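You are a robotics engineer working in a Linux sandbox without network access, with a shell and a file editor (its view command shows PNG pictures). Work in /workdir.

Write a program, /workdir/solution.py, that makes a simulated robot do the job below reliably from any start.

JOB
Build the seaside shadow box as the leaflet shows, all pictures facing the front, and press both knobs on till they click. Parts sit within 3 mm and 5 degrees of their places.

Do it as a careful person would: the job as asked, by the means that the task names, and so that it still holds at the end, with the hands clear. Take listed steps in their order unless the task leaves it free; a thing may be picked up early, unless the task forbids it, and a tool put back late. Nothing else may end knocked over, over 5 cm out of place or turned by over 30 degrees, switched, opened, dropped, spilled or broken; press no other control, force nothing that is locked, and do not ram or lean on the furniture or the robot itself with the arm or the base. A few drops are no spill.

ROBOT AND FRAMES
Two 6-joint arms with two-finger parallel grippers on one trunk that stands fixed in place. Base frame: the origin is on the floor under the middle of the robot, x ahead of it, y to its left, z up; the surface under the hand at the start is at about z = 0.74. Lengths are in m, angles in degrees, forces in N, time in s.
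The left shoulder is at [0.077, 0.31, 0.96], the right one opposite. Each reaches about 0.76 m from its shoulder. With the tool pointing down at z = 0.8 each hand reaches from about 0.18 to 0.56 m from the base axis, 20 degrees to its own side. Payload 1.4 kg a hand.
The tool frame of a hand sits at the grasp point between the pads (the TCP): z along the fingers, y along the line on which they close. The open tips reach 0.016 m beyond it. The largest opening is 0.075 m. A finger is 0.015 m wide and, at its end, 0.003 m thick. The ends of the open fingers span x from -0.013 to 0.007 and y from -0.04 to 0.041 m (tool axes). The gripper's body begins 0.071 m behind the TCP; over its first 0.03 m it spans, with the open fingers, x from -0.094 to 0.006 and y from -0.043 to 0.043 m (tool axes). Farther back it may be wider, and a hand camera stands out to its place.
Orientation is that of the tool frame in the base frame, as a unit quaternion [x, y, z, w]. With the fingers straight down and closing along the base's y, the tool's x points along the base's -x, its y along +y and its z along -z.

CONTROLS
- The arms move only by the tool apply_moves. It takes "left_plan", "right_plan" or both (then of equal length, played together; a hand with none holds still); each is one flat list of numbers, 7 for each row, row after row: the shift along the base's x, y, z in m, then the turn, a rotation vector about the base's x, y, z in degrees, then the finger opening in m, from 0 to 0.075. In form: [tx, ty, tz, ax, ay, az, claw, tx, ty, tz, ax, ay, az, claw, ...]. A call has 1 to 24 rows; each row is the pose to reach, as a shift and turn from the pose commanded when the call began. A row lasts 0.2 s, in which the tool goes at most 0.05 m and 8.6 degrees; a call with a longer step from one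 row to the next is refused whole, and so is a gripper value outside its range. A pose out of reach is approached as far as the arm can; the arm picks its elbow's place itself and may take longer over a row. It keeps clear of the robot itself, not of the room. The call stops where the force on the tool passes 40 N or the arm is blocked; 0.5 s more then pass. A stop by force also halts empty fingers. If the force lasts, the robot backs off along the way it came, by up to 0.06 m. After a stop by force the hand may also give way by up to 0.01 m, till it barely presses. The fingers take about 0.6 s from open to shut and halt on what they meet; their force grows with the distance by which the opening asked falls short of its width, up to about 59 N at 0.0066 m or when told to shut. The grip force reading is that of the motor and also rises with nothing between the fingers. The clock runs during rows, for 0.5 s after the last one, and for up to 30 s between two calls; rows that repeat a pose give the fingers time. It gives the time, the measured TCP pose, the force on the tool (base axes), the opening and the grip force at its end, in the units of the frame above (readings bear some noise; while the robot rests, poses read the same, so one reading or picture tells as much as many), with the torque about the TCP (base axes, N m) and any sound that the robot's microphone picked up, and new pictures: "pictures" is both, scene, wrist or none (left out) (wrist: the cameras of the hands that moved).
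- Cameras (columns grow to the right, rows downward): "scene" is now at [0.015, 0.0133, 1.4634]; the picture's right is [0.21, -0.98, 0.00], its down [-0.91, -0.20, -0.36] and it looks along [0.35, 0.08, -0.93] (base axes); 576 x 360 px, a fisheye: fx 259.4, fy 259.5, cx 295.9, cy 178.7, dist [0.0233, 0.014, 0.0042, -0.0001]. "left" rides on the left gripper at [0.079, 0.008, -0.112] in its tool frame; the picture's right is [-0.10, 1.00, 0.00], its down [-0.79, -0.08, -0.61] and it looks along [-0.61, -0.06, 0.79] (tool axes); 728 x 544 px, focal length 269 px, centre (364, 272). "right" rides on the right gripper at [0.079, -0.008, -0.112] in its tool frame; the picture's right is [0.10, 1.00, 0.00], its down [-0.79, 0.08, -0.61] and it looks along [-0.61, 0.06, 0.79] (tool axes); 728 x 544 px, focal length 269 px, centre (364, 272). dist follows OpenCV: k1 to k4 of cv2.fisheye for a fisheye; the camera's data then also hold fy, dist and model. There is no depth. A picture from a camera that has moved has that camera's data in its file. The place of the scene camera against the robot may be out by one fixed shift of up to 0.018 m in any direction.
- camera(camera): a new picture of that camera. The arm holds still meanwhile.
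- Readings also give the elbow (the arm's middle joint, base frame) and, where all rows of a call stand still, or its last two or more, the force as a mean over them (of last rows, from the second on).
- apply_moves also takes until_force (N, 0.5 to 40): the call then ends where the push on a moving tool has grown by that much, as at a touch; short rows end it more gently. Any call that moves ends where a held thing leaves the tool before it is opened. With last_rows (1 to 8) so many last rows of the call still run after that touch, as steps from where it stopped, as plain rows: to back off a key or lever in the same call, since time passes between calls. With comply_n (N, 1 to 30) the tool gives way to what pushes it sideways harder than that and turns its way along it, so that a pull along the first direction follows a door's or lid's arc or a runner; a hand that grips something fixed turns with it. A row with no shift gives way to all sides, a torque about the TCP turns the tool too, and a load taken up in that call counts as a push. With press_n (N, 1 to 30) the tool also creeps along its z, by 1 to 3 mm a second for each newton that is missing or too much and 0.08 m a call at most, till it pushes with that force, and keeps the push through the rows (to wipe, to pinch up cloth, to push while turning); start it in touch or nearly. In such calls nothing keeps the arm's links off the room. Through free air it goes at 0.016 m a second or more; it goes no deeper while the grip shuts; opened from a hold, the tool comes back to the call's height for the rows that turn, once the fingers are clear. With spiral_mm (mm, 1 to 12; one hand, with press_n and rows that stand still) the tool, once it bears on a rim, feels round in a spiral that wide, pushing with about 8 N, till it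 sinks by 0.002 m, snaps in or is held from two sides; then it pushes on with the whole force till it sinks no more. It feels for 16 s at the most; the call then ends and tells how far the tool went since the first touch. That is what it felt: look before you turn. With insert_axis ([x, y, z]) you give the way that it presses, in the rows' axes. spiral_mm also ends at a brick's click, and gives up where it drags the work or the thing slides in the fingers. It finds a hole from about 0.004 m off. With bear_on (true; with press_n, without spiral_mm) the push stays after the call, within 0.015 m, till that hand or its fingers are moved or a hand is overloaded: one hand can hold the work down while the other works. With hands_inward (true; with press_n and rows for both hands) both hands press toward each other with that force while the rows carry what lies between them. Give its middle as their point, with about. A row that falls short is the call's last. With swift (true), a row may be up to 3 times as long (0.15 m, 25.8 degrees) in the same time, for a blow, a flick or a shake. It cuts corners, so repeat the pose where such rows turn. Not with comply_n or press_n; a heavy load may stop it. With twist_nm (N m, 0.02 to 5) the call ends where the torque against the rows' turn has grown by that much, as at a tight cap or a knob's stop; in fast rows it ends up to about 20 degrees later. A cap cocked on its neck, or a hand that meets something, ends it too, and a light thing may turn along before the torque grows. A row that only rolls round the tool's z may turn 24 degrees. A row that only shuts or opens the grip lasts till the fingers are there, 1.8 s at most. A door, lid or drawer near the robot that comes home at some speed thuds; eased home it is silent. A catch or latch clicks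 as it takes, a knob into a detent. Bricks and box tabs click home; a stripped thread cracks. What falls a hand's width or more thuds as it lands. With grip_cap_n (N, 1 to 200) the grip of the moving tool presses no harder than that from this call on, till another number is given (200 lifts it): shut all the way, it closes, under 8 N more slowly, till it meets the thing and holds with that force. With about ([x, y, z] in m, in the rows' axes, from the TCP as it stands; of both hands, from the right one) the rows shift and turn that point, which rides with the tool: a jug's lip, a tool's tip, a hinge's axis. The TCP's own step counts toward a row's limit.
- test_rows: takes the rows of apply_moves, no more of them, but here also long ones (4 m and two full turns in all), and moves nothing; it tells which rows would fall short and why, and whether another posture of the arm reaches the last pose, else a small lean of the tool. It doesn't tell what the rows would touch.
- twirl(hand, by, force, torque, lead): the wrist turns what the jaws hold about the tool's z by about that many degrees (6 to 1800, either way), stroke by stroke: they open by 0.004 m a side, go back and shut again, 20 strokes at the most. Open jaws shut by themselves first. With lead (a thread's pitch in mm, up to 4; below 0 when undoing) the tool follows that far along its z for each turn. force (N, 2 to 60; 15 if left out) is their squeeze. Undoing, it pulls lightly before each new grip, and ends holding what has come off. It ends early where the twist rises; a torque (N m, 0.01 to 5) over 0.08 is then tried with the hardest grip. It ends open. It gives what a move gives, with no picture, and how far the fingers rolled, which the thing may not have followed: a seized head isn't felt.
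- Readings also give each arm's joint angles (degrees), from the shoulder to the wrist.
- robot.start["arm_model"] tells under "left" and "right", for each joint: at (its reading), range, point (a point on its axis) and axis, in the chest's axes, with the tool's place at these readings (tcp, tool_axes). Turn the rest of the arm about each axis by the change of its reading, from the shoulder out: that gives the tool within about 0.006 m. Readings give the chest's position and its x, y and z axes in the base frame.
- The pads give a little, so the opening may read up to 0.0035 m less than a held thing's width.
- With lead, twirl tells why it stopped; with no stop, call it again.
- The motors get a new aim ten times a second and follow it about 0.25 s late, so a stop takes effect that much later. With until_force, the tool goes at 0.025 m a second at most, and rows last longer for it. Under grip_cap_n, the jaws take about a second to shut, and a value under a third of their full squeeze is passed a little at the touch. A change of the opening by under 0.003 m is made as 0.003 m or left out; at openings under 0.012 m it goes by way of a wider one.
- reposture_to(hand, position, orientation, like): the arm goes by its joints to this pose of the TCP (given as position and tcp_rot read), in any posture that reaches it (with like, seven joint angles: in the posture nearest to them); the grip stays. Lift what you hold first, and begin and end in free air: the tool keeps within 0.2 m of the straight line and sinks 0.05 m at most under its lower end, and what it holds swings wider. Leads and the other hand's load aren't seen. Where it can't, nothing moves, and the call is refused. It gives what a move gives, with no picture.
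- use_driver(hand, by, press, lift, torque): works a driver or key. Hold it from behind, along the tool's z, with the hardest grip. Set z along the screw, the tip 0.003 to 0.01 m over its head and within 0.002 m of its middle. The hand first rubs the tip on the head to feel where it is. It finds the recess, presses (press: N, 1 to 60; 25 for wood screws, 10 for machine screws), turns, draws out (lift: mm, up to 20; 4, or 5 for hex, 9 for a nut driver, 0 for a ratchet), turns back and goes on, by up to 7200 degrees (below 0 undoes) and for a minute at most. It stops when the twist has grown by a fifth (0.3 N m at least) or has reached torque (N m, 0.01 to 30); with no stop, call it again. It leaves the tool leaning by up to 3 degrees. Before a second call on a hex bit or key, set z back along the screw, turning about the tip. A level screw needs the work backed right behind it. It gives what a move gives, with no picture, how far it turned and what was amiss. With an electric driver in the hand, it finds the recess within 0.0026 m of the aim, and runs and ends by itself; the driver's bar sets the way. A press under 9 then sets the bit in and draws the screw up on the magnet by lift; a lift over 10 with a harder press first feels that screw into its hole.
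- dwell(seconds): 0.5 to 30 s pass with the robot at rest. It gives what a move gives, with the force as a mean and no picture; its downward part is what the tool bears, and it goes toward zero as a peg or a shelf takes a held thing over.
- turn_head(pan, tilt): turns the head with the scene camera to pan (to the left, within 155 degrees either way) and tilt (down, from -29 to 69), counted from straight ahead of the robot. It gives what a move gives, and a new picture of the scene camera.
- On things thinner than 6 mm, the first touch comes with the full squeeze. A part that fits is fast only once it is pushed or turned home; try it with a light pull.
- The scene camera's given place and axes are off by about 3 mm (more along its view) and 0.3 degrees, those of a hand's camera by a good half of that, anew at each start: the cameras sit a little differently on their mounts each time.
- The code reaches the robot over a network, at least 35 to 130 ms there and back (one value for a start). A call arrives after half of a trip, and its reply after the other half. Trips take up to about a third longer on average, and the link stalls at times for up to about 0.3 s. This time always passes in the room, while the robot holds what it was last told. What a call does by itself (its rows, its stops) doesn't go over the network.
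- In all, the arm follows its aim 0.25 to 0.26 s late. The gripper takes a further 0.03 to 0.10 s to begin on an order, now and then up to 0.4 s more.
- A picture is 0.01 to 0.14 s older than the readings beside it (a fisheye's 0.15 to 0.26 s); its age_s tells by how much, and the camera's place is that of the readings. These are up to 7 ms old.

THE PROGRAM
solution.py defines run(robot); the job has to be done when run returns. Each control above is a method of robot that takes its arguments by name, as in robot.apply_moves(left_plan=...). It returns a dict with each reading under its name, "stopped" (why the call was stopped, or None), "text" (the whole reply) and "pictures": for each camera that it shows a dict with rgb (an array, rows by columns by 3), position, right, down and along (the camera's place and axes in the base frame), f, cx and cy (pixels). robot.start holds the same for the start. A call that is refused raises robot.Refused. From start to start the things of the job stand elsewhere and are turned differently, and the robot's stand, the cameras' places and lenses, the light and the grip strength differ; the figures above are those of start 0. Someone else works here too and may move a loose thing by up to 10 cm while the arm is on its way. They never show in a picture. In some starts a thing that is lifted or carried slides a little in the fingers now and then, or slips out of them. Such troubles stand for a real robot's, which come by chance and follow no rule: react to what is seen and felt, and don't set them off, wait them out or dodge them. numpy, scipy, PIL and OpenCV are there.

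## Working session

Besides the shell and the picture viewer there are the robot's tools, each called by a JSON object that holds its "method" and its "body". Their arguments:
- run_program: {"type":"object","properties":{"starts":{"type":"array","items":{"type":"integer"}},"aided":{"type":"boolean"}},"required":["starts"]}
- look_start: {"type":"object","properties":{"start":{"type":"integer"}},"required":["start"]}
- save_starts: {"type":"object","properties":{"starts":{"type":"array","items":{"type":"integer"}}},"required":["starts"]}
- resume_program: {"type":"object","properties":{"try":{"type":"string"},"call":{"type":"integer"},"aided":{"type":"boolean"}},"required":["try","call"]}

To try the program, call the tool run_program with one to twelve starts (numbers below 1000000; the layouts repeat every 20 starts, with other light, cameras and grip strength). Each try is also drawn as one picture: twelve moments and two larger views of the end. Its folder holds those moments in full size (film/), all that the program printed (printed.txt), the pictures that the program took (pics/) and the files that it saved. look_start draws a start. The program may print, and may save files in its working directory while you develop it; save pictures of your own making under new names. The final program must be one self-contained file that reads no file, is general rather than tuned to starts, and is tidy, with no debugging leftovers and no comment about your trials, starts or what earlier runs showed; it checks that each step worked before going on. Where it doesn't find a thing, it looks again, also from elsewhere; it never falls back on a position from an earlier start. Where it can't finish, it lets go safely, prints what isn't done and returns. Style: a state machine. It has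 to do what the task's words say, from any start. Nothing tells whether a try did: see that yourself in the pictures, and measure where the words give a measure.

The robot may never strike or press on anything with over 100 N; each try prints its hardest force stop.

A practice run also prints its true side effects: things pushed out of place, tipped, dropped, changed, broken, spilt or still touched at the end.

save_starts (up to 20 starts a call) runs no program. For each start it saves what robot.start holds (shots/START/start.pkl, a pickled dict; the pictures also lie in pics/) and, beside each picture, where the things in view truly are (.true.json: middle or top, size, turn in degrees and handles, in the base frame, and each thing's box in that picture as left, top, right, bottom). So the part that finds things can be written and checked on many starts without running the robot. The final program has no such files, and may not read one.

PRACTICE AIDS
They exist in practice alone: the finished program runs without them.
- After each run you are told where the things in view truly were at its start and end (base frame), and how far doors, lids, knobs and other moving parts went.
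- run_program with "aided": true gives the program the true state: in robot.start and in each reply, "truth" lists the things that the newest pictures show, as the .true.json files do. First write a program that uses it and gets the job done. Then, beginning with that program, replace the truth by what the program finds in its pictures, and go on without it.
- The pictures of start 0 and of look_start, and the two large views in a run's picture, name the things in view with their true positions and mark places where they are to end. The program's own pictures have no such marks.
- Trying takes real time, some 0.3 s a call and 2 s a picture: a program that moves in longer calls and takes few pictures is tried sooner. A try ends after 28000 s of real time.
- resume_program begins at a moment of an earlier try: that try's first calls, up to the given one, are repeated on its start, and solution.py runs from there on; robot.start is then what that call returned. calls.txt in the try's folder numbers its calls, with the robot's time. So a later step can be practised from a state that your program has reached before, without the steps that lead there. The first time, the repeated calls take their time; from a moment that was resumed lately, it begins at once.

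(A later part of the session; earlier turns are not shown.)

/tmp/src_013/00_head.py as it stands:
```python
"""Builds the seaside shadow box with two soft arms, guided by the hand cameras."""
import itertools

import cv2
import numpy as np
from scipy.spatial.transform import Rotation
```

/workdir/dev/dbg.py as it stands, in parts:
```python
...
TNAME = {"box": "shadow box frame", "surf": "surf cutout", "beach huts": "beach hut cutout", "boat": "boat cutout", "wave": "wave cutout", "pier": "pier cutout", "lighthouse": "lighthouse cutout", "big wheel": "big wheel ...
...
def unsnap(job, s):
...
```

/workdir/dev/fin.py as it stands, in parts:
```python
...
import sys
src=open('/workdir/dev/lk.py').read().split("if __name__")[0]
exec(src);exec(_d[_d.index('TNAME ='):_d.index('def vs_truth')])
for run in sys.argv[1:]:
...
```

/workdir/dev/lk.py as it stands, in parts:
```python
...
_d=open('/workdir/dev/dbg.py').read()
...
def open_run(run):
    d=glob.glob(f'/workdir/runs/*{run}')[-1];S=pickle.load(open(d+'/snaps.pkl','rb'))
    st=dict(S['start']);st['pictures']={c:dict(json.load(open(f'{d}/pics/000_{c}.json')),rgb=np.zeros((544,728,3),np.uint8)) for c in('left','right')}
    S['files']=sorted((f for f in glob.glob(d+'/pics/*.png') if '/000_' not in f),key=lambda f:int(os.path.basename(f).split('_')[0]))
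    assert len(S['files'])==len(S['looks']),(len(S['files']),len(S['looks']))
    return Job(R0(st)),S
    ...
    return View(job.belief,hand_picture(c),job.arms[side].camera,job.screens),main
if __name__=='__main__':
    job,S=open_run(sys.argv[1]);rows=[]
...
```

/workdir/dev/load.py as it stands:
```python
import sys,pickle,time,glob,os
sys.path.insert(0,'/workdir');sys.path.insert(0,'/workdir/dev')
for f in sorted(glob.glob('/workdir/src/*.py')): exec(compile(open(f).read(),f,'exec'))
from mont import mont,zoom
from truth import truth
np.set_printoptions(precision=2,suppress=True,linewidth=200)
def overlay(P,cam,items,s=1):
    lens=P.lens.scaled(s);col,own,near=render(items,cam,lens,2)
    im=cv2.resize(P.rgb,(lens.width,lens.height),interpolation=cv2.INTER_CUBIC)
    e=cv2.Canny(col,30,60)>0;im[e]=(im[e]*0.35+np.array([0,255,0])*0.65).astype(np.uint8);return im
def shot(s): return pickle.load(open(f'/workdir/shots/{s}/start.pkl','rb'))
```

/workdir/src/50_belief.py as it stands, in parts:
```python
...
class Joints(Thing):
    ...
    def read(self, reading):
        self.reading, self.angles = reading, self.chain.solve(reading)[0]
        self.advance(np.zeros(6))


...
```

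```bash
cd /workdir && cat > dev/tips.py <<'E'
"""when cutouts in the box change their tilt (aided runs)"""
import sys
src=open('/workdir/dev/lk.py').read().split("if __name__")[0]
exec(src);exec(_d[_d.index('TNAME ='):_d.index('def vs_truth')])
for run in sys.argv[1:]:
    job,S=open_run(run);print('==',run);last={}
    names=[t.name for t in job.belief.things]
    for n,s in enumerate(S['looks']):
        T={t['name']:t for t in s['truth'] or []};unsnap(job,s)
        for p in job.kit.parts[:7]:
            t=T.get(TNAME[p.name])
            if t and p.parent is not job.arms['left'].tool:
                if abs(t['tilt']-last.get(p,(0,))[0])>=2:
                    between=[x['state']+(':'+names[x['todo'][0]] if x['todo'] and x['state'] in('pick','insert','drag') else '') for x in S['states'] if x['call']<s['call'] and x['state']!='choose']
                    print('%4d..%4d look %3d %-11s on %-12s tilt %d -> %d'%(last.get(p,(0,0))[1],s['call'],n,p.name,p.parent.name,last.get(p,(0,))[0],t['tilt']),between[-3:])
                    last[p]=t['tilt'],s['call']
                else: last[p]=last.get(p,(0,))[0],s['call']
E
python3 dev/tips.py 018_start1 018_start2 018_start4 018_start6
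```

```text
== 018_start1
 178.. 181 look  49 beach huts  on box          tilt 0 -> 4 ['insert:wave', 'release', 'inspect']
 367.. 376 look 102 beach huts  on box          tilt 4 -> 0 ['release', 'inspect', 'drag:right side panel']
 367.. 376 look 102 boat        on box          tilt 0 -> 5 ['release', 'inspect', 'drag:right side panel']
 367.. 376 look 102 pier        on box          tilt 0 -> 5 ['release', 'inspect', 'drag:right side panel']
 367.. 376 look 102 lighthouse  on box          tilt 0 -> 5 ['release', 'inspect', 'drag:right side panel']
 367.. 376 look 102 big wheel   on box          tilt 0 -> 5 ['release', 'inspect', 'drag:right side panel']
== 018_start2
 239.. 271 look  77 big wheel   on box          tilt 0 -> 4 ['insert:big wheel', 'release', 'inspect']
== 018_start4
 565.. 576 look 151 surf        on box          tilt 0 -> 5 ['release', 'inspect', 'drag:sky']
 565.. 576 look 151 beach huts  on box          tilt 0 -> 2 ['release', 'inspect', 'drag:sky']
 565.. 576 look 151 boat        on box          tilt 0 -> 5 ['release', 'inspect', 'drag:sky']
 565.. 576 look 151 wave        on box          tilt 0 -> 5 ['release', 'inspect', 'drag:sky']
 565.. 576 look 151 pier        on box          tilt 0 -> 5 ['release', 'inspect', 'drag:sky']
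 565.. 576 look 151 lighthouse  on box          tilt 0 -> 5 ['release', 'inspect', 'drag:sky']
 565.. 576 look 151 big wheel   on box          tilt 0 -> 5 ['release', 'inspect', 'drag:sky']
 608.. 622 look 164 surf        on box          tilt 5 -> 0 ['carry', 'carry', 'insert:sky']
 608.. 622 look 164 beach huts  on box          tilt 2 -> 0 ['carry', 'carry', 'insert:sky']
 682.. 689 look 183 boat        on box          tilt 5 -> 1 ['survey', 'pick:pane', 'insert:pane']
 682.. 689 look 183 wave        on box          tilt 5 -> 0 ['survey', 'pick:pane', 'insert:pane']
 682.. 689 look 183 pier        on box          tilt 5 -> 0 ['survey', 'pick:pane', 'insert:pane']
 682.. 689 look 183 lighthouse  on box          tilt 5 -> 0 ['survey', 'pick:pane', 'insert:pane']
== 018_start6
 166.. 189 look  59 pier        on box          tilt 0 -> 3 ['insert:pier', 'release', 'inspect']
 195.. 220 look  69 lighthouse  on box          tilt 0 -> 3 ['insert:lighthouse', 'release', 'inspect']
 226.. 267 look  87 big wheel   on box          tilt 0 -> 3 ['insert:big wheel', 'release', 'inspect']
 310.. 313 look  96 pier        on box          tilt 3 -> 5 ['pick:left side panel', 'carry', 'insert:left side panel']
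 314.. 330 look  98 lighthouse  on box          tilt 3 -> 5 ['pick:left side panel', 'carry', 'insert:left side panel']
 314.. 330 look  98 big wheel   on box          tilt 3 -> 5 ['pick:left side panel', 'carry', 'insert:left side panel']
```

```bash
cd /workdir && cat dev/pl.py; for s in 1 2 4 6; do grep -E "STATE drag|TROUBLE" runs/018_start$s/log.txt | cut -c1-150; echo; done; nproc
```

```text
exec(open('/workdir/dev/load.py').read())
class R: pass
def setup(s):
    rb=R();rb.start=shot(s);belief=Belief();arms={k:Arm(rb,belief,k) for k in('left','right')};kit=Kit(belief)
    T={}
    for t in truth(s):T.setdefault(t['name'],[]).append(t)
    def lp(t,z=0.74): return shift(t['centre'][0],t['centre'][1],z)@turn('z',t['yaw'])
    kit.box.local=lp(T['shadow box frame'][0])
    kit.boards['left'].local=lp(T['big wheel cutout'][0])@at(-15,-10);kit.boards['right'].local=lp(T['sky panel'][0])@at(30,-115)
    kit.lid.local=lp(T['top frame'][0],T['top frame'][0]['centre'][2]-0.014)
    for k,t in zip(kit.knobs,T['corner knob']):k.local=lp(t,0.747)
    b=kit.box.local;mid=(kit.boards['left'].local+kit.boards['right'].local)/2
    kit.leaflet.local=shift(max(mid[0,3]+0.18,b[0,3]+0.11),mid[1,3],0.74)@turn('z',-90)
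    kit.unknown=[]
    pl=Planner(kit,arms);pl.homes={b:b.pose() for b in kit.boards.values()}
    for a,sg in zip(arms.values(),(1,-1)):
        g=shift(0.186,0.48*sg,0.99)@turn('z',55*sg)@DOWN;a.joints.read(g)
    return kit,arms,pl
def fmt(T): return '(%.2f,%.2f,%.0f)'%(T[0,3],T[1,3],heading(T))
def drag(pl,thing,goal):
    for k in range(4):
        tr=pl.track(thing,goal);h=pl.haul(thing,tr)
        if not h: print(' NOHAUL',end='');return
        print(' [%s %s t%.0f n%d room%.0f]'%(thing.name[:3],h[0].side[0],h[2]*1000,h[3],pl.floor(thing).clearance(thing,tr).min()*1000),end='')
        thing.local=tr[h[3]-1]
        if h[3]==len(tr):break
    print('->'+fmt(thing.local),end='')
if __name__=='__main__':
  LOOK=len(sys.argv)>2
  for s in map(int,sys.argv[1].split(',')):
    t0=time.time();kit,arms,pl=setup(s);print('==',s,fmt(kit.box.local),end=' ')
    for i,part in enumerate(kit.parts):
        for it in range(4):
            o=pl.pick_options(part)
            if np.isinf(min(x[0] for x in o)):
                pass
                g=pl.board_goal(part.board,kit.parts[i:]);print(' pull%.0f'%(gap(g,part.board.local)[0]*1000),end='')
                for p in (kit.lid,*kit.knobs):
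                    if part.side=='right':kit.belief.attach(p,part.board)
                drag(pl,part.board,g);continue
            g=pl.grip_for(part,o)
            if g:break
            goal=pl.box_goal(kit.parts[i:],[x[0] for x in o])
            if goal is None: print(' NOGOAL',part.name,end='');break
            drag(pl,kit.box,goal)
        if isinstance(g,tuple):
            G=g[0];c=pl.seat_option(part,inverse(G))
            print(' %s(%.0f,%.0f,h%.0f,c%.0f)'%(part.name[:3],apply(G,PINCH)[0]*1000,np.degrees(np.arcsin(G[2,0])),c[2]*1000,c[0]),end='')
            if part.thickness<0.005 and LOOK:
                a=arms[part.side];o=[x for x in arms.values() if x is not a][0];keep=a.joints.reading;part.parent,part.local=a.tool,inverse(G);a.width,a.opening=0.003,0
                seated=kit.box.pose()@c[1]@G;hv=max([z for z in np.arange(c[2],0.1325-c[1][2,3],0.005) if a.solve(shift(z=z)@seated)[1]>4],default=c[2])
                a.joints.read(shift(z=hv)@seated);t1=time.time();L=pl.lookouts(o,a,part,seated)
                if L:
                    moved=gap(L[0],o.pose())[0]>1e-4;o.joints.read(L[0]);v=o.camera.pose()[:3,3]-apply(part.pose(),(0,0,part.height/2));d=np.linalg.norm(v)
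                    print('{%s f%.2f d%.2f n%d}'%('M' if moved else '',-v@part.pose()[:3,1]/d,d,len(L)),end='')
                else: print('{NOLOOK}',end='')
                a.joints.read(keep);a.width=a.opening=0.022
        else: print(' FAIL',part.name,end='')
        part.parent,part.local=kit.box,part.seat
    print(' %.0fs'%(time.time()-t0))
  17   35 STATE drag surf box (0.530 -0.134) -23 -> (0.460 -0.060) -15
 131  247 STATE drag wave box (0.462 -0.063) -16 -> (0.440 -0.060) 0
 301  566 STATE drag left side panel cutout board (0.493 0.178) -92 -> (0.473 0.178) -92
 359  655 STATE drag right side panel box (0.448 -0.060) -0 -> (0.440 -0.120) 90

 313  516 STATE drag right side panel box (0.375 -0.084) -69 -> (0.320 -0.100) -165

 127  261 TROUBLE the surf does not go in
 246  527 TROUBLE the surf does not go in
 559 1039 STATE drag sky box (0.460 0.080) -79 -> (0.380 0.080) -75
 670 1274 TROUBLE the pane is not seen in its place
 693 1301 TROUBLE the pane is not seen in its place
 713 1331 TROUBLE the pane is not seen in its place
 769 1482 TROUBLE the pane is not seen in its place
 816 1553 TROUBLE the pane is not seen in its place
 861 1641 TROUBLE the pane is not seen in its place

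  16   36 STATE drag surf box (0.514 -0.169) 33 -> (0.420 -0.080) 0
 282  512 TROUBLE the fingers closed to 0.0 mm on the left side panel
 347  613 TROUBLE the left arm was stopped: stopped in row 21 (left hand): the force on the tool passed its limit at 40 N (the readings are from after
 350  618 TROUBLE the left arm was stopped: stopped in row 4 (left hand): the force on the tool passed its limit at 40 N (the readings are from after 
 353  623 TROUBLE the left arm was stopped: stopped in row 8 (left hand): the force on the tool passed its limit at 40 N (the readings are from after 
 599 1034 TROUBLE the back knob does not click
 610 1067 TROUBLE the back knob does not click
 621 1103 TROUBLE the back knob does not click
 632 1136 TROUBLE the back knob does not click
 643 1170 TROUBLE the back knob does not click
 654 1205 TROUBLE the back knob does not click

2
```

```bash
cd /workdir && awk '$1>=563 && $1<=578' runs/018_start4/log.txt | cut -c1-200; awk '$1>=365 && $1<=378' runs/018_start1/log.txt | cut -c1-200;  awk '$1>=186 && $1<=190' runs/018_start6/log.txt | cut -c1-200; awk '$1>=215 && $1<=221' runs/018_start6/log.txt | cut -c1-200; awk '$1>=265 && $1<=272' runs/018_start2/log.txt | cut -c1-200
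```

```text
 563 1049   look#149L box  500:0.96:0.92 d2.2 (-2.0 -2.7 -1.7)(-0.7 0.2 -0.0) err(3 -1 1) y0.0 t0/0 
 563 1049   settle 0 (-1.6 0.2 -0.6)(0.3 0.3 -0.3) -> (-1.6 0.2 -0.6)(0.3 0.3 -0.3)
 564 1050   glide (0.1 0.5 0.2)(0.1 0.0 -0.1) w34.0 F(-0.7 0.1 1.2) T(0.01 0.03 0.03)
 565 1051   look#150L box  500:0.92:0.93 d1.2 (1.1 -0.7 -0.7)(-0.0 0.0 -0.2) err(3 -1 1) y0.0 t0/0 
 568 1052   settle 3 (-0.5 -0.4 -2.8)(0.0 0.1 -0.3) -> (0.2 0.4 0.3)(-0.1 -0.4 0.1)
 569 1054   jaws 15.8 (0.0 -0.2 0.0)(-0.0 -0.0 -0.3) F(-1.8 1.4 0.8) T(-0.23 -0.08 0.00)
 571 1066   glide (-17.6 4.5 -3.9)(0.6 3.6 -0.2) w15.8 F(4.9 -0.5 0.6) T(0.28 0.03 -0.02)
 572 1070   glide (-14.0 3.6 -3.9)(0.5 3.3 -0.5) w15.8 F(3.8 -0.4 1.7) T(0.26 0.03 0.00)
 573 1072    relax  F(-1.4 1.2 -2.0) T(-0.05 0.14 -0.02)
 574 1073   jaws 33.7 (-0.3 -0.2 -0.2)(0.1 0.0 -0.0) F(0.3 -0.1 -0.9) T(0.03 -0.02 0.00)
 575 1074   glide (-0.7 0.8 -2.1)(0.2 0.3 0.0) w33.7 F(-1.1 1.0 -2.3) T(-0.05 -0.02 -0.02)
 576 1080   seek box True (0.383 0.083 0.740) -75 err(2 0 -1) y-0.5 t0/0
 576 1080   look#151L box  500:0.41:0.73/500:0.41:0.73/500:0.41:0.72 d9.3 (-0.1 0.8 0.9)(-0.5 0.0 -0.1) err(3 0 -1) y-0.5 t0/0 
 576 1080 STATE pick sky x15 lean-45 yaw-0
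 578 1086   reach right (0.521 -0.229 0.865) (0.2 0.3 -3.2)(0.1 -0.2 -0.1) q (-1 43 74 60 46 -92) off (-0.3 0.4 -0.1 2.8 -0.2 1.8) w21.5
 365  664   settle 1 (-0.0 -2.4 -0.5)(-0.3 0.1 -0.2) -> (0.0 -0.5 -1.3)(-0.1 -0.1 -0.2)
 366  665   glide (0.3 -0.5 -0.5)(-0.2 0.2 -0.2) w33.8 F(0.1 -0.5 1.3) T(-0.01 0.04 0.03)
 367  666   look#101R box  500:0.90:0.92 d1.5 (0.2 0.1 -0.3)(-0.1 -0.1 -0.1) err(2 4 -0) y0.6 t0/0 BAD:beach huts 82:0.24
 368  667   settle 1 (0.2 -0.1 -3.0)(-0.1 0.2 -0.1) -> (0.8 -0.5 -0.0)(-0.2 -0.2 -0.2)
 369  668   jaws 15.8 (-1.7 0.2 0.6)(-0.1 -0.5 0.0) F(0.7 0.5 1.4) T(-0.07 0.19 0.00)
 371  681   glide (-2.4 3.7 -3.9)(0.5 1.1 2.0) w15.8 F(5.6 2.6 1.9) T(-0.12 0.29 -0.21)
 372  683   glide (-4.8 4.2 -3.4)(0.5 1.3 1.7) w15.8 F(2.6 2.2 1.7) T(0.07 0.00 -0.33)
 373  684    relax  F(-2.0 -1.4 -0.6) T(-0.06 0.10 -0.01)
 374  684   jaws 33.8 (0.0 0.0 0.0)(0.0 0.0 0.0) F(-1.1 -0.5 0.1) T(-0.02 0.00 0.00)
 375  685   glide (0.6 -1.5 5.0)(-0.6 -0.2 -0.0) w33.8 F(-0.5 -0.1 -0.9) T(0.02 0.01 -0.01)
 376  686   look#102R box  500:0.70:0.52 d15.5 (-0.3 2.4 1.5)(-0.2 -0.1 -0.4) err(3 4 -1) y0.3 t0/0 BAD:boat 489:0.12,pier 208:0.30,lighthouse 500:0.17,big wheel 500:0.12
 376  686 STATE pick right side panel x0 lean-30 yaw180
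 378  691   reach left (0.560 0.251 0.867) (-0.0 -0.1 0.5)(-0.0 -0.2 0.2) q (2 60 40 80 61 -89) off (-0.6 0.5 -0.0 -0.4 -1.0 -0.8) w22.1
 186  353   look#58L box  500:0.86:0.87 d1.8 (0.3 0.1 0.7)(-0.1 -0.1 0.2) err(1 2 0) y-0.6 t0/0 
 186  353     spot pier 175:0.95 d0.8 (0.0 0.0 0.0)(-0.1 0.0 0.0) err(1 2 -0) y0.6 t0/0 => (-0.1 0.2 0.3)(0.3 -0.1 0.2)
 186  353 STATE release pier 
 187  354   jaws 13.2 (-0.1 0.0 0.1)(0.1 0.0 -0.1) F(0.6 -0.9 -0.0) T(0.02 0.04 0.01)
 188  356   glide (-0.0 0.1 -0.2)(0.2 0.1 0.1) w13.2 F(-2.8 3.5 -0.9) T(0.01 0.01 0.01)
 188  356 STATE inspect pier 
 189  357   look#59R box  500:0.90:0.87 d1.9 (0.2 -0.0 0.0)(0.0 0.0 -0.0) err(1 2 0) y-0.6 t0/0 
 189  357     spot pier 500:0.92 d2.2 (-0.2 0.3 0.4)(-0.7 0.5 0.7) err(2 2 -0) y1.1 t1/3 => (-0.2 0.2 0.6)(-0.7 0.5 0.7)
 190  359   look#60L box  500:0.93:0.95 d1.9 (-0.2 -0.2 -0.0)(0.0 0.1 -0.1) err(1 3 -0) y-0.5 t0/0 
 190  359     spot pier 215:0.90 d1.0 (0.1 0.1 -0.5)(-1.2 -0.1 -0.2) err(2 3 -1) y0.9 t2/3 => (-0.0 0.3 0.1)(-1.9 0.4 0.4)
 190  359 STATE pick lighthouse x0 lean-30 yaw180
 215  404    relax (-0.3 -0.4 1.0)(0.1 0.1 -0.1) F(-1.5 1.5 0.8) T(-0.05 -0.01 0.01)
 215  404   lowered (0, 0) h1.0
 216  405   look#67R box  500:0.87:0.84 d1.9 (-0.2 0.1 0.0)(0.0 0.0 0.1) err(1 3 0) y-0.4 t0/0 
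 216  405     spot lighthouse 74:0.85 d1.2 (1.4 -0.1 -0.1)(0.0 -0.9 0.0) err(1 3 0) y-0.6 t1/1 => (1.3 -0.7 0.9)(0.2 -0.8 -0.1)
 217  407   look#68L box  500:0.89:0.79 d1.5 (-0.2 -0.5 0.7)(-0.0 -0.0 -0.1) err(1 3 0) y-0.5 t0/0 BAD:beach huts 447:0.32,pier 356:0.02
 217  407     spot lighthouse 145:0.90 d0.9 (0.2 0.3 0.1)(0.3 -0.1 0.2) err(2 3 0) y-0.3 t1/1 => (2.1 0.2 0.9)(0.6 -1.0 0.2)
 217  407 STATE release lighthouse 
 218  408   jaws 12.2 (-0.4 -0.6 -0.4)(0.2 0.0 -0.1) F(-2.2 2.8 -0.5) T(-0.03 -0.03 0.00)
 219  411   glide (-1.1 0.1 -0.1)(0.3 0.1 0.0) w12.2 F(-3.2 3.6 -2.2) T(-0.03 0.02 -0.02)
 219  411 STATE inspect lighthouse 
 220  412   look#69R box  500:0.87:0.86 d1.9 (0.0 0.0 0.0)(0.0 0.0 -0.0) err(1 3 0) y-0.5 t0/0 
 220  412     spot lighthouse 248:0.82 d2.0 (0.3 -0.0 -1.0)(1.3 0.3 0.2) err(2 4 -1) y-0.2 t1/3 => (0.3 -0.0 -0.5)(1.3 0.3 0.2)
 221  413   look#70L box  500:0.90:0.96 d2.0 (1.0 -0.5 0.3)(-0.0 0.0 -0.0) err(1 3 0) y-0.5 t0/0 
 221  414     spot lighthouse 249:0.94 d1.5 (0.1 0.0 0.8)(1.5 -0.8 -0.1) err(2 2 -0) y-0.3 t3/3 => (0.4 -0.0 0.4)(2.7 -0.6 0.2)
 221  414 STATE pick big wheel x0 lean-15 yaw180
 265  435    push (2, 0.6) (-3.1 -1.5 -1.8)(-0.1 0.9 -0.2) F(-1.0 1.1 -0.4) T(-0.09 -0.04 0.00)
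 266  436    relax (-2.5 -1.9 -1.4)(-0.1 0.8 -0.4) F(1.5 -0.9 -0.5) T(0.00 -0.03 0.01)
 266  436   lowered (0, 0) h-1.4
 267  438   look#75R box  500:0.97:0.98 d1.4 (0.1 0.1 0.0)(0.0 0.0 -0.0) err(-1 -3 0) y-0.3 t0/0 
 267  438     spot big wheel 407:0.98 d1.1 (1.9 0.6 2.1)(-0.0 -0.6 -0.1) err(-3 -3 -1) y-0.7 t0/0 => (-0.7 -1.4 0.6)(-0.1 0.2 -0.4)
 268  439   look#76L box  500:0.89:0.72 d1.9 (0.4 0.4 0.8)(-0.0 -0.1 -0.0) err(-1 -3 0) y-0.4 t0/0 
 268  439     spot big wheel 172:0.86 d0.7 (-0.1 0.1 0.1)(0.1 0.1 0.1) err(-1 -3 -1) y-0.5 t0/0 => (-0.7 -0.0 0.2)(-0.0 0.4 -0.1)
 268  439 STATE release big wheel 
 269  441   jaws 13.0 (0.6 -1.0 -0.4)(0.0 -0.1 -0.0) F(-0.3 0.2 -0.2) T(-0.04 0.00 0.01)
 270  443   glide (-0.3 -0.4 -1.8)(-0.0 0.1 0.1) w13.0 F(-3.0 3.6 -1.5) T(0.00 -0.01 -0.06)
 270  443 STATE inspect big wheel 
 271  445   look#77R box  500:0.98:0.99 d1.4 (-0.0 -0.0 0.0)(0.0 0.0 0.0) err(-1 -3 0) y-0.3 t0/0 
 271  445     spot big wheel 500:0.98 d1.7 (-0.2 -0.3 0.1)(3.4 -0.1 -0.0) err(-2 -4 -0) y-0.4 t3/4 => (-0.1 -0.2 0.2)(3.4 -0.1 -0.0)
 272  446   look#78L box  500:0.85:0.80 d2.0 (0.6 0.3 0.2)(-0.0 -0.0 -0.1) err(-1 -3 0) y-0.3 t0/0 
 272  446     spot big wheel 253:0.75 d0.9 (-0.1 0.1 -0.0)(0.1 -0.0 0.1) err(-2 -4 -0) y-0.3 t3/4 => (-0.2 -0.2 0.2)(3.5 -0.1 0.0)
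 272  446 STATE pick left side panel x0 lean0 yaw180
```

```bash
cd /workdir && for s in 1 2 6; do grep -B1 "spot pane" runs/018_start$s/log.txt | grep -v "^--" | cut -c1-170; echo; done
```

```text
 480  877   look#126L box  500:0.97:0.91 d0.2 (-0.0 -0.2 0.1)(-0.0 0.0 0.0) err(2 4 -0) y0.4 t0/0 BAD:boat 32:0.12,lighthouse 59:0.05,big wheel 121:0.11
 480  877     spot pane 500:0.55 d10.0 (0.6 1.4 -3.5)(1.0 -0.9 0.1) err(6 5 -0) y0.2 t1/0 => (-0.7 -5.5 129.1)(-0.2 -0.6 -0.2)
 484  882   look#127L box  500:0.97:0.91 d0.2 (-0.0 -0.1 0.1)(-0.0 0.0 0.0) err(2 4 -0) y0.4 t0/0 BAD:boat 33:0.18,lighthouse 65:0.07,big wheel 121:0.06
 484  882     spot pane 500:0.58 d1.3 (-1.1 0.3 1.0)(0.2 0.5 0.1) err(4 5 -1) y0.5 t0/1 => (-1.2 -0.9 98.2)(-0.1 0.5 0.1)
 485  883   look#128R box  500:0.82:0.74 d0.8 (-0.8 -2.3 1.7)(-0.4 0.1 0.0) err(2 4 -0) y0.4 t0/0 BAD:boat 144:0.17,big wheel 468:0.10
 485  883     spot pane 500:0.26 d0.8 (0.0 0.0 0.0)(0.0 0.0 0.0) err(3 4 -2) y0.5 t1/1 => (-1.9 1.2 97.4)(0.2 0.6 0.1)
 502  906   look#129L box  500:0.96:0.90 d1.2 (0.2 -0.5 0.0)(0.0 0.0 0.1) err(3 4 -0) y0.5 t0/0 BAD:boat 32:0.09,lighthouse 59:0.04,big wheel 120:0.09
 502  906     spot pane 347:0.51 d2.0 (-0.0 0.9 0.1)(-0.0 0.0 -0.0) err(2 5 -3) y0.4 t0/1 => (0.5 1.3 -1.7)(0.3 0.1 -0.1)
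 503  907   look#130R box  500:0.82:0.63 d1.9 (0.2 1.4 0.2)(-0.0 -0.1 -0.2) err(2 4 -0) y0.5 t0/0 BAD:boat 366:0.10,pier 500:0.32,lighthouse 500:0.17,big wheel 500:0.13
 503  907     spot pane 456:0.25 d1.1 (0.0 0.0 0.0)(0.0 0.0 0.0) err(2 4 -4) y0.5 t1/1 => (-0.7 1.1 -2.1)(0.6 0.2 -0.0)
 506  910   look#131L box  500:0.98:0.91 d1.2 (0.0 -0.2 0.0)(-0.0 0.0 -0.0) err(3 4 -0) y0.5 t0/0 BAD:boat 32:0.09,lighthouse 61:0.08,big wheel 118:0.07
 506  910     spot pane 500:0.84 d1.6 (0.3 0.2 1.4)(0.1 -0.1 -0.5) err(3 5 1) y0.0 t0/0 => (0.2 0.1 1.4)(0.1 -0.1 -0.5)
 507  911   look#132R box  500:0.85:0.67 d1.6 (0.0 -0.0 0.7)(0.0 -0.1 0.0) err(3 4 -0) y0.4 t0/0 BAD:boat 214:0.12,pier 500:0.37,lighthouse 424:0.15,big wheel 500:0.11
 507  912     spot pane 424:0.34 d1.5 (0.0 0.0 0.0)(0.0 0.0 0.0) err(3 5 1) y-0.0 t0/0 => (0.3 0.1 1.4)(0.1 -0.1 -0.5)

 444  739   look#115L box  500:0.93:0.98 d4.0 (0.4 3.2 2.4)(0.1 0.2 -0.1) err(-2 -3 -0) y-0.1 t0/0 
 444  739     spot pane 500:0.22 d12.3 (0.0 0.0 0.0)(0.0 0.0 0.0) err(-2 -3 -1) y-0.2 t1/1 => (1.2 1.2 127.1)(0.5 -0.4 -0.1)
 447  748   look#116L box  500:0.95:0.98 d3.4 (1.2 -2.6 -2.6)(-0.6 -0.5 0.1) err(-2 -3 -0) y-0.1 t0/0 
 447  748     spot pane 500:0.46 d13.0 (0.8 -0.5 -5.7)(-0.4 -1.0 0.1) err(-1 -3 -7) y-0.1 t1/1 => (2.0 0.8 121.4)(0.1 -1.4 -0.0)
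 449  750   look#117L box  500:0.95:0.96 d0.2 (0.1 0.1 -0.0)(0.0 -0.0 -0.0) err(-2 -3 -0) y-0.1 t0/0 
 449  750     spot pane 500:0.40 d1.3 (0.0 0.0 0.0)(0.0 0.0 0.0) err(-3 -2 -7) y0.1 t0/1 => (0.3 -0.1 97.6)(0.0 -0.2 0.2)
 450  752   look#118R box  500:0.90:0.96 d1.1 (-0.5 -0.8 0.1)(-0.1 0.1 -0.0) err(-2 -3 -0) y-0.1 t0/0 
 450  752     spot pane 500:0.34 d1.0 (0.0 0.0 0.0)(0.0 0.0 0.0) err(-3 -3 -7) y-0.0 t0/1 => (0.2 0.6 97.6)(0.0 -0.1 0.1)
 466  773   look#119L box  500:0.89:0.90 d1.4 (0.1 -0.0 0.0)(0.0 -0.0 -0.1) err(-2 -3 -0) y-0.2 t0/0 BAD:pier 34:0.14
 466  773     spot pane 500:0.36 d2.8 (0.0 0.0 0.0)(0.0 0.0 0.0) err(-3 -4 -6) y-0.1 t1/1 => (2.3 0.4 -2.6)(0.3 -1.1 0.1)
 467  776   look#120R box  500:0.89:0.93 d2.7 (0.7 -0.2 0.5)(-0.2 -0.1 -0.1) err(-2 -2 -0) y-0.1 t0/0 
 467  776     spot pane 387:0.37 d3.0 (0.0 0.0 0.0)(0.0 0.0 0.0) err(-3 -4 -6) y0.0 t1/1 => (1.5 0.4 -3.0)(0.4 -0.9 0.1)
 470  780   look#121L box  500:0.93:0.94 d1.4 (0.1 0.4 -0.0)(0.0 -0.0 -0.0) err(-2 -3 -0) y-0.2 t0/0 
 470  780     spot pane 500:0.61 d2.5 (-0.1 -0.5 -0.3)(-1.2 -0.1 0.2) err(-2 -3 -1) y0.0 t1/0 => (-0.1 -0.4 -0.3)(-1.2 -0.1 0.2)
 471  782   look#122R box  500:0.88:0.95 d1.6 (0.1 -0.8 0.2)(-0.1 -0.0 0.1) err(-3 -3 -0) y-0.1 t0/0 
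 471  782     spot pane 470:0.40 d1.0 (-0.1 0.1 -0.1)(0.1 0.1 0.4) err(-2 -3 -1) y0.3 t1/0 => (-0.2 -0.3 -0.4)(-1.2 -0.0 0.5)

 452  780   look#126L box  500:0.89:0.89 d0.2 (0.1 -0.0 -0.0)(0.0 0.0 0.0) err(2 3 -0) y0.3 t0/0 
 452  780     spot pane 500:0.68 d12.0 (-0.1 -0.1 0.4)(-0.1 -0.3 -0.0) err(3 2 -1) y0.1 t1/1 => (0.6 -2.6 129.7)(-0.4 -0.6 -0.2)
 455  785   look#127L box  500:0.89:0.91 d0.2 (0.1 0.0 0.0)(-0.0 0.0 -0.0) err(2 3 -0) y0.3 t0/0 
 455  785     spot pane 500:0.49 d1.3 (-0.1 -0.2 0.3)(-0.1 0.1 -0.1) err(3 2 -2) y-0.7 t1/0 => (-2.0 -2.0 95.5)(-0.5 0.3 -0.0)
 456  786   look#128R box  500:0.75:0.74 d1.0 (-0.8 -0.3 -0.1)(-0.0 0.2 -0.0) err(2 3 -0) y0.3 t0/0 BAD:pier 500:0.36,big wheel 500:0.15
 456  786     spot pane 500:0.42 d0.9 (-0.1 -0.0 -0.0)(-0.0 -0.1 0.1) err(3 2 -0) y-0.6 t1/0 => (-2.1 -2.0 96.1)(-0.6 0.1 0.1)
 469  809   look#129L box  500:0.87:0.90 d1.4 (0.1 -0.0 0.0)(-0.0 -0.0 -0.0) err(2 3 -0) y0.3 t0/0 BAD:lighthouse 69:0.39,big wheel 131:0.39
 469  809     spot pane 500:0.74 d2.3 (-0.2 1.9 0.7)(0.2 0.6 0.2) err(2 4 0) y0.6 t0/0 => (-0.6 1.2 1.2)(-0.3 0.1 0.3)
 470  811   look#130R box  500:0.74:0.69 d2.1 (-0.6 1.4 0.6)(-0.1 0.1 0.2) err(2 3 -0) y0.3 t0/0 BAD:pier 500:0.27,lighthouse 426:0.38,big wheel 500:0.11,left side panel 
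 470  811     spot pane 420:0.49 d1.1 (-0.1 -0.8 0.1)(-0.7 0.1 -0.2) err(2 2 -0) y0.4 t1/0 => (-0.9 -0.9 0.9)(-0.7 0.2 0.1)
 473  816   look#131L box  500:0.87:0.91 d1.4 (0.1 -0.1 0.0)(-0.0 0.0 -0.1) err(2 3 -0) y0.3 t0/0 
 473  816     spot pane 500:0.70 d2.3 (-0.2 0.3 1.3)(-1.7 0.4 0.3) err(3 4 2) y0.5 t2/0 => (-0.2 0.3 1.8)(-1.7 0.4 0.3)
 474  817   look#132R box  500:0.76:0.73 d1.8 (0.1 0.4 0.1)(-0.0 0.0 0.0) err(2 3 -0) y0.3 t0/0 BAD:pier 500:0.32,big wheel 500:0.11
 474  817     spot pane 500:0.11 d2.0 (0.0 0.0 0.0)(0.0 0.0 0.0) err(3 4 2) y0.6 t2/0 => (-0.2 0.3 1.8)(-1.7 0.3 0.2)
```

```bash
cd /workdir && wc -l src/*.py && cat build.sh && cat src/00_head.py src/10_geometry.py src/15_chain.py
```

```text
     8 src/00_head.py
    85 src/10_geometry.py
    68 src/15_chain.py
   162 src/20_render.py
   204 src/30_track.py
   254 src/40_parts.py
   137 src/50_belief.py
   200 src/55_view.py
   240 src/60_arm.py
   157 src/65_kit.py
   300 src/70_plan.py
    69 src/72_fitting.py
   194 src/75_crew.py
   280 src/80_job.py
  2358 total
#!/bin/bash
# usage: build.sh [extra dev files]
cd /workdir; cat src/*.py "$@" > solution.py; python3 -m py_compile solution.py && wc -l solution.py
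"""Builds the seaside shadow box with two soft arms, guided by the hand cameras."""
import contextlib
import itertools

import cv2
import numpy as np
from scipy.spatial.transform import Rotation

# ---------------------------------------------------------------------------
# Poses (4 x 4 matrices; lengths in m, angles in degrees unless said otherwise)
# ---------------------------------------------------------------------------
MM = 0.001


def rotation(vector):
    """Rotation matrix of a rotation vector in radians."""
    return cv2.Rodrigues(np.asarray(vector, float))[0]


def rotation_vector(matrix):
    """Rotation vector, in radians, of a rotation matrix."""
    return Rotation.from_matrix(matrix[:3, :3]).as_rotvec()


def pose(position=(0, 0, 0), matrix=None):
    result = np.eye(4)
    result[:3, 3] = position
    if matrix is not None:
        result[:3, :3] = matrix
    return result


def shift(x=0.0, y=0.0, z=0.0):
    return pose((x, y, z))


def turn(axis, degrees):
    return pose(matrix=rotation(np.radians(degrees) * np.eye(3)["xyz".index(axis)]))


def inverse(T):
    return pose(-T[:3, :3].T @ T[:3, 3], T[:3, :3].T)


def apply(T, points):
    return np.asarray(points, float) @ T[:3, :3].T + T[:3, 3]


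def nudge(step):
    """The pose of a small step: three shifts, then a rotation vector in radians."""
    return pose(step[:3], rotation(step[3:]))


def step_of(T):
    return np.r_[T[:3, 3], rotation_vector(T)]


def cross_matrix(v):
    return np.array([[0, -v[2], v[1]], [v[2], 0, -v[0]], [-v[1], v[0], 0.0]])


def adjoint(T):
    """Carries a small step from the frame T into the frame that T is given in."""
    result = np.zeros((6, 6))
    result[:3, :3] = result[3:, 3:] = T[:3, :3]
    result[:3, 3:] = cross_matrix(T[:3, 3]) @ T[:3, :3]
    return result


def heading(T):
    return np.degrees(np.arctan2(T[1, 0], T[0, 0]))


def tilt(T):
    return np.degrees(np.arccos(np.clip(T[2, 2], -1, 1)))


def wrap(degrees, period=360):
    return (degrees + period / 2) % period - period / 2


def blend(A, B, share):
    """The pose that share of the way from A to B."""
    arc = rotation_vector(B[:3, :3] @ A[:3, :3].T)
    return pose(A[:3, 3] + share * (B[:3, 3] - A[:3, 3]), rotation(share * arc) @ A[:3, :3])


def gap(A, B):
    """Distance (m) and angle (degrees) between two poses."""
    return (np.linalg.norm(A[:3, 3] - B[:3, 3]),
            np.degrees(np.linalg.norm(rotation_vector(A[:3, :3].T @ B[:3, :3]))))


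# ---------------------------------------------------------------------------
# Arm kinematics
# ---------------------------------------------------------------------------
JOINTS = [0, 1, 3, 4, 5, 6]


def spins(axis, radians):
    """Rotation matrices about one axis, one for each angle."""
    K = cross_matrix(axis)
    radians = np.asarray(radians)[..., None, None]
    return np.eye(3) + np.sin(radians) * K + (1 - np.cos(radians)) * (K @ K)


def swing(axis, a, b):
    """The angle about the axis, in radians, that takes direction a toward direction b."""
    return np.arctan2(np.cross(a, b) @ axis, (a * b).sum(-1) - (a @ axis) * (b @ axis))


class Chain:
    """One arm: a swivel, three parallel hinges, and a wrist whose two axes meet."""

    def __init__(self, start, side):
        model, chest = start["arm_model"][side], pose(start["chest position"], np.array(start["chest axes"]).T)
        self.rest, self.limits = np.array(model["at"])[JOINTS], np.array(model["range"])[JOINTS]
        self.points = apply(chest, model["point"])[JOINTS]
        self.axes = np.array(model["axis"])[JOINTS] @ chest[:3, :3].T
        self.axes /= np.linalg.norm(self.axes, axis=1)[:, None]
        self.tool = chest @ pose(model["tcp"], Rotation.from_matrix(np.array(model["tool_axes"]).T).as_matrix())
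        self.wrist = self.points[5] + self.axes[5] * ((self.points[4] - self.points[5]) @ self.axes[5])

    def forward(self, angles):
        """The tool's pose, each joint's place, and the tool's step (own frame) for a radian of each joint."""
        T, places, axes = np.eye(4), [], []
        for point, axis, angle in zip(self.points, self.axes, np.radians(angles - self.rest)):
            places.append(apply(T, point))
            axes.append(T[:3, :3] @ axis)
            R = rotation(axis * angle)
            T = T @ pose(point - R @ point, R)
        T, places, axes = T @ self.tool, np.array(places), np.array(axes)
        return T, places, np.vstack([(np.cross(axes, T[:3, 3] - places) @ T[:3, :3]).T, (axes @ T[:3, :3]).T])

    def solve(self, poses, offsets=0.0):
        """Joint angles (less offsets) for tool poses, and the degrees to spare (below 0: out of reach)."""
        poses = np.asarray(poses)
        swivel, hinge, _, _, bend, roll = self.axes
        base, shoulder, elbow, knuckle = self.points[:4]
        wrist = poses[..., :3, :3] @ apply(inverse(self.tool), self.wrist) + poses[..., :3, 3] - base
        first = swing(swivel, self.wrist - base, wrist)
        back = spins(swivel, -first)
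        rest = back @ poses[..., :3, :3] @ self.tool[:3, :3].T
        pointing = rest @ roll
        a, b = hinge @ roll, hinge @ np.cross(bend, roll)
        fifth = np.sign(b) * (np.arcsin(np.clip(pointing @ hinge, -1, 1)) - np.arcsin(a))
        pitch = swing(hinge, spins(bend, fifth) @ roll, pointing)
        sixth = swing(roll, bend, spins(bend, -fifth) @ spins(hinge, -pitch) @ rest @ bend)
        span = (back @ wrist[..., None])[..., 0] + base - spins(hinge, pitch) @ (self.wrist - knuckle) - shoulder
        upper, fore = elbow - shoulder, knuckle - elbow
        sizes = np.linalg.norm(upper), np.linalg.norm(fore)
        cosine = ((span ** 2).sum(-1) - sizes[0] ** 2 - sizes[1] ** 2) / (2 * sizes[0] * sizes[1])
        third = np.arccos(np.clip(cosine, -1, 1)) - swing(hinge, upper, fore)
        second = swing(hinge, upper + spins(hinge, third) @ fore, span)
        angles = np.stack([first, second, third, pitch - second - third, fifth, sixth], -1)
        middle = self.limits.mean(1)
        angles = middle + wrap(self.rest + np.degrees(angles) - offsets - middle)
        spare = np.minimum(angles - self.limits[:, 0], self.limits[:, 1] - angles).min(-1)
        return angles, np.minimum(spare, (0.97 - cosine) * 100)
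```

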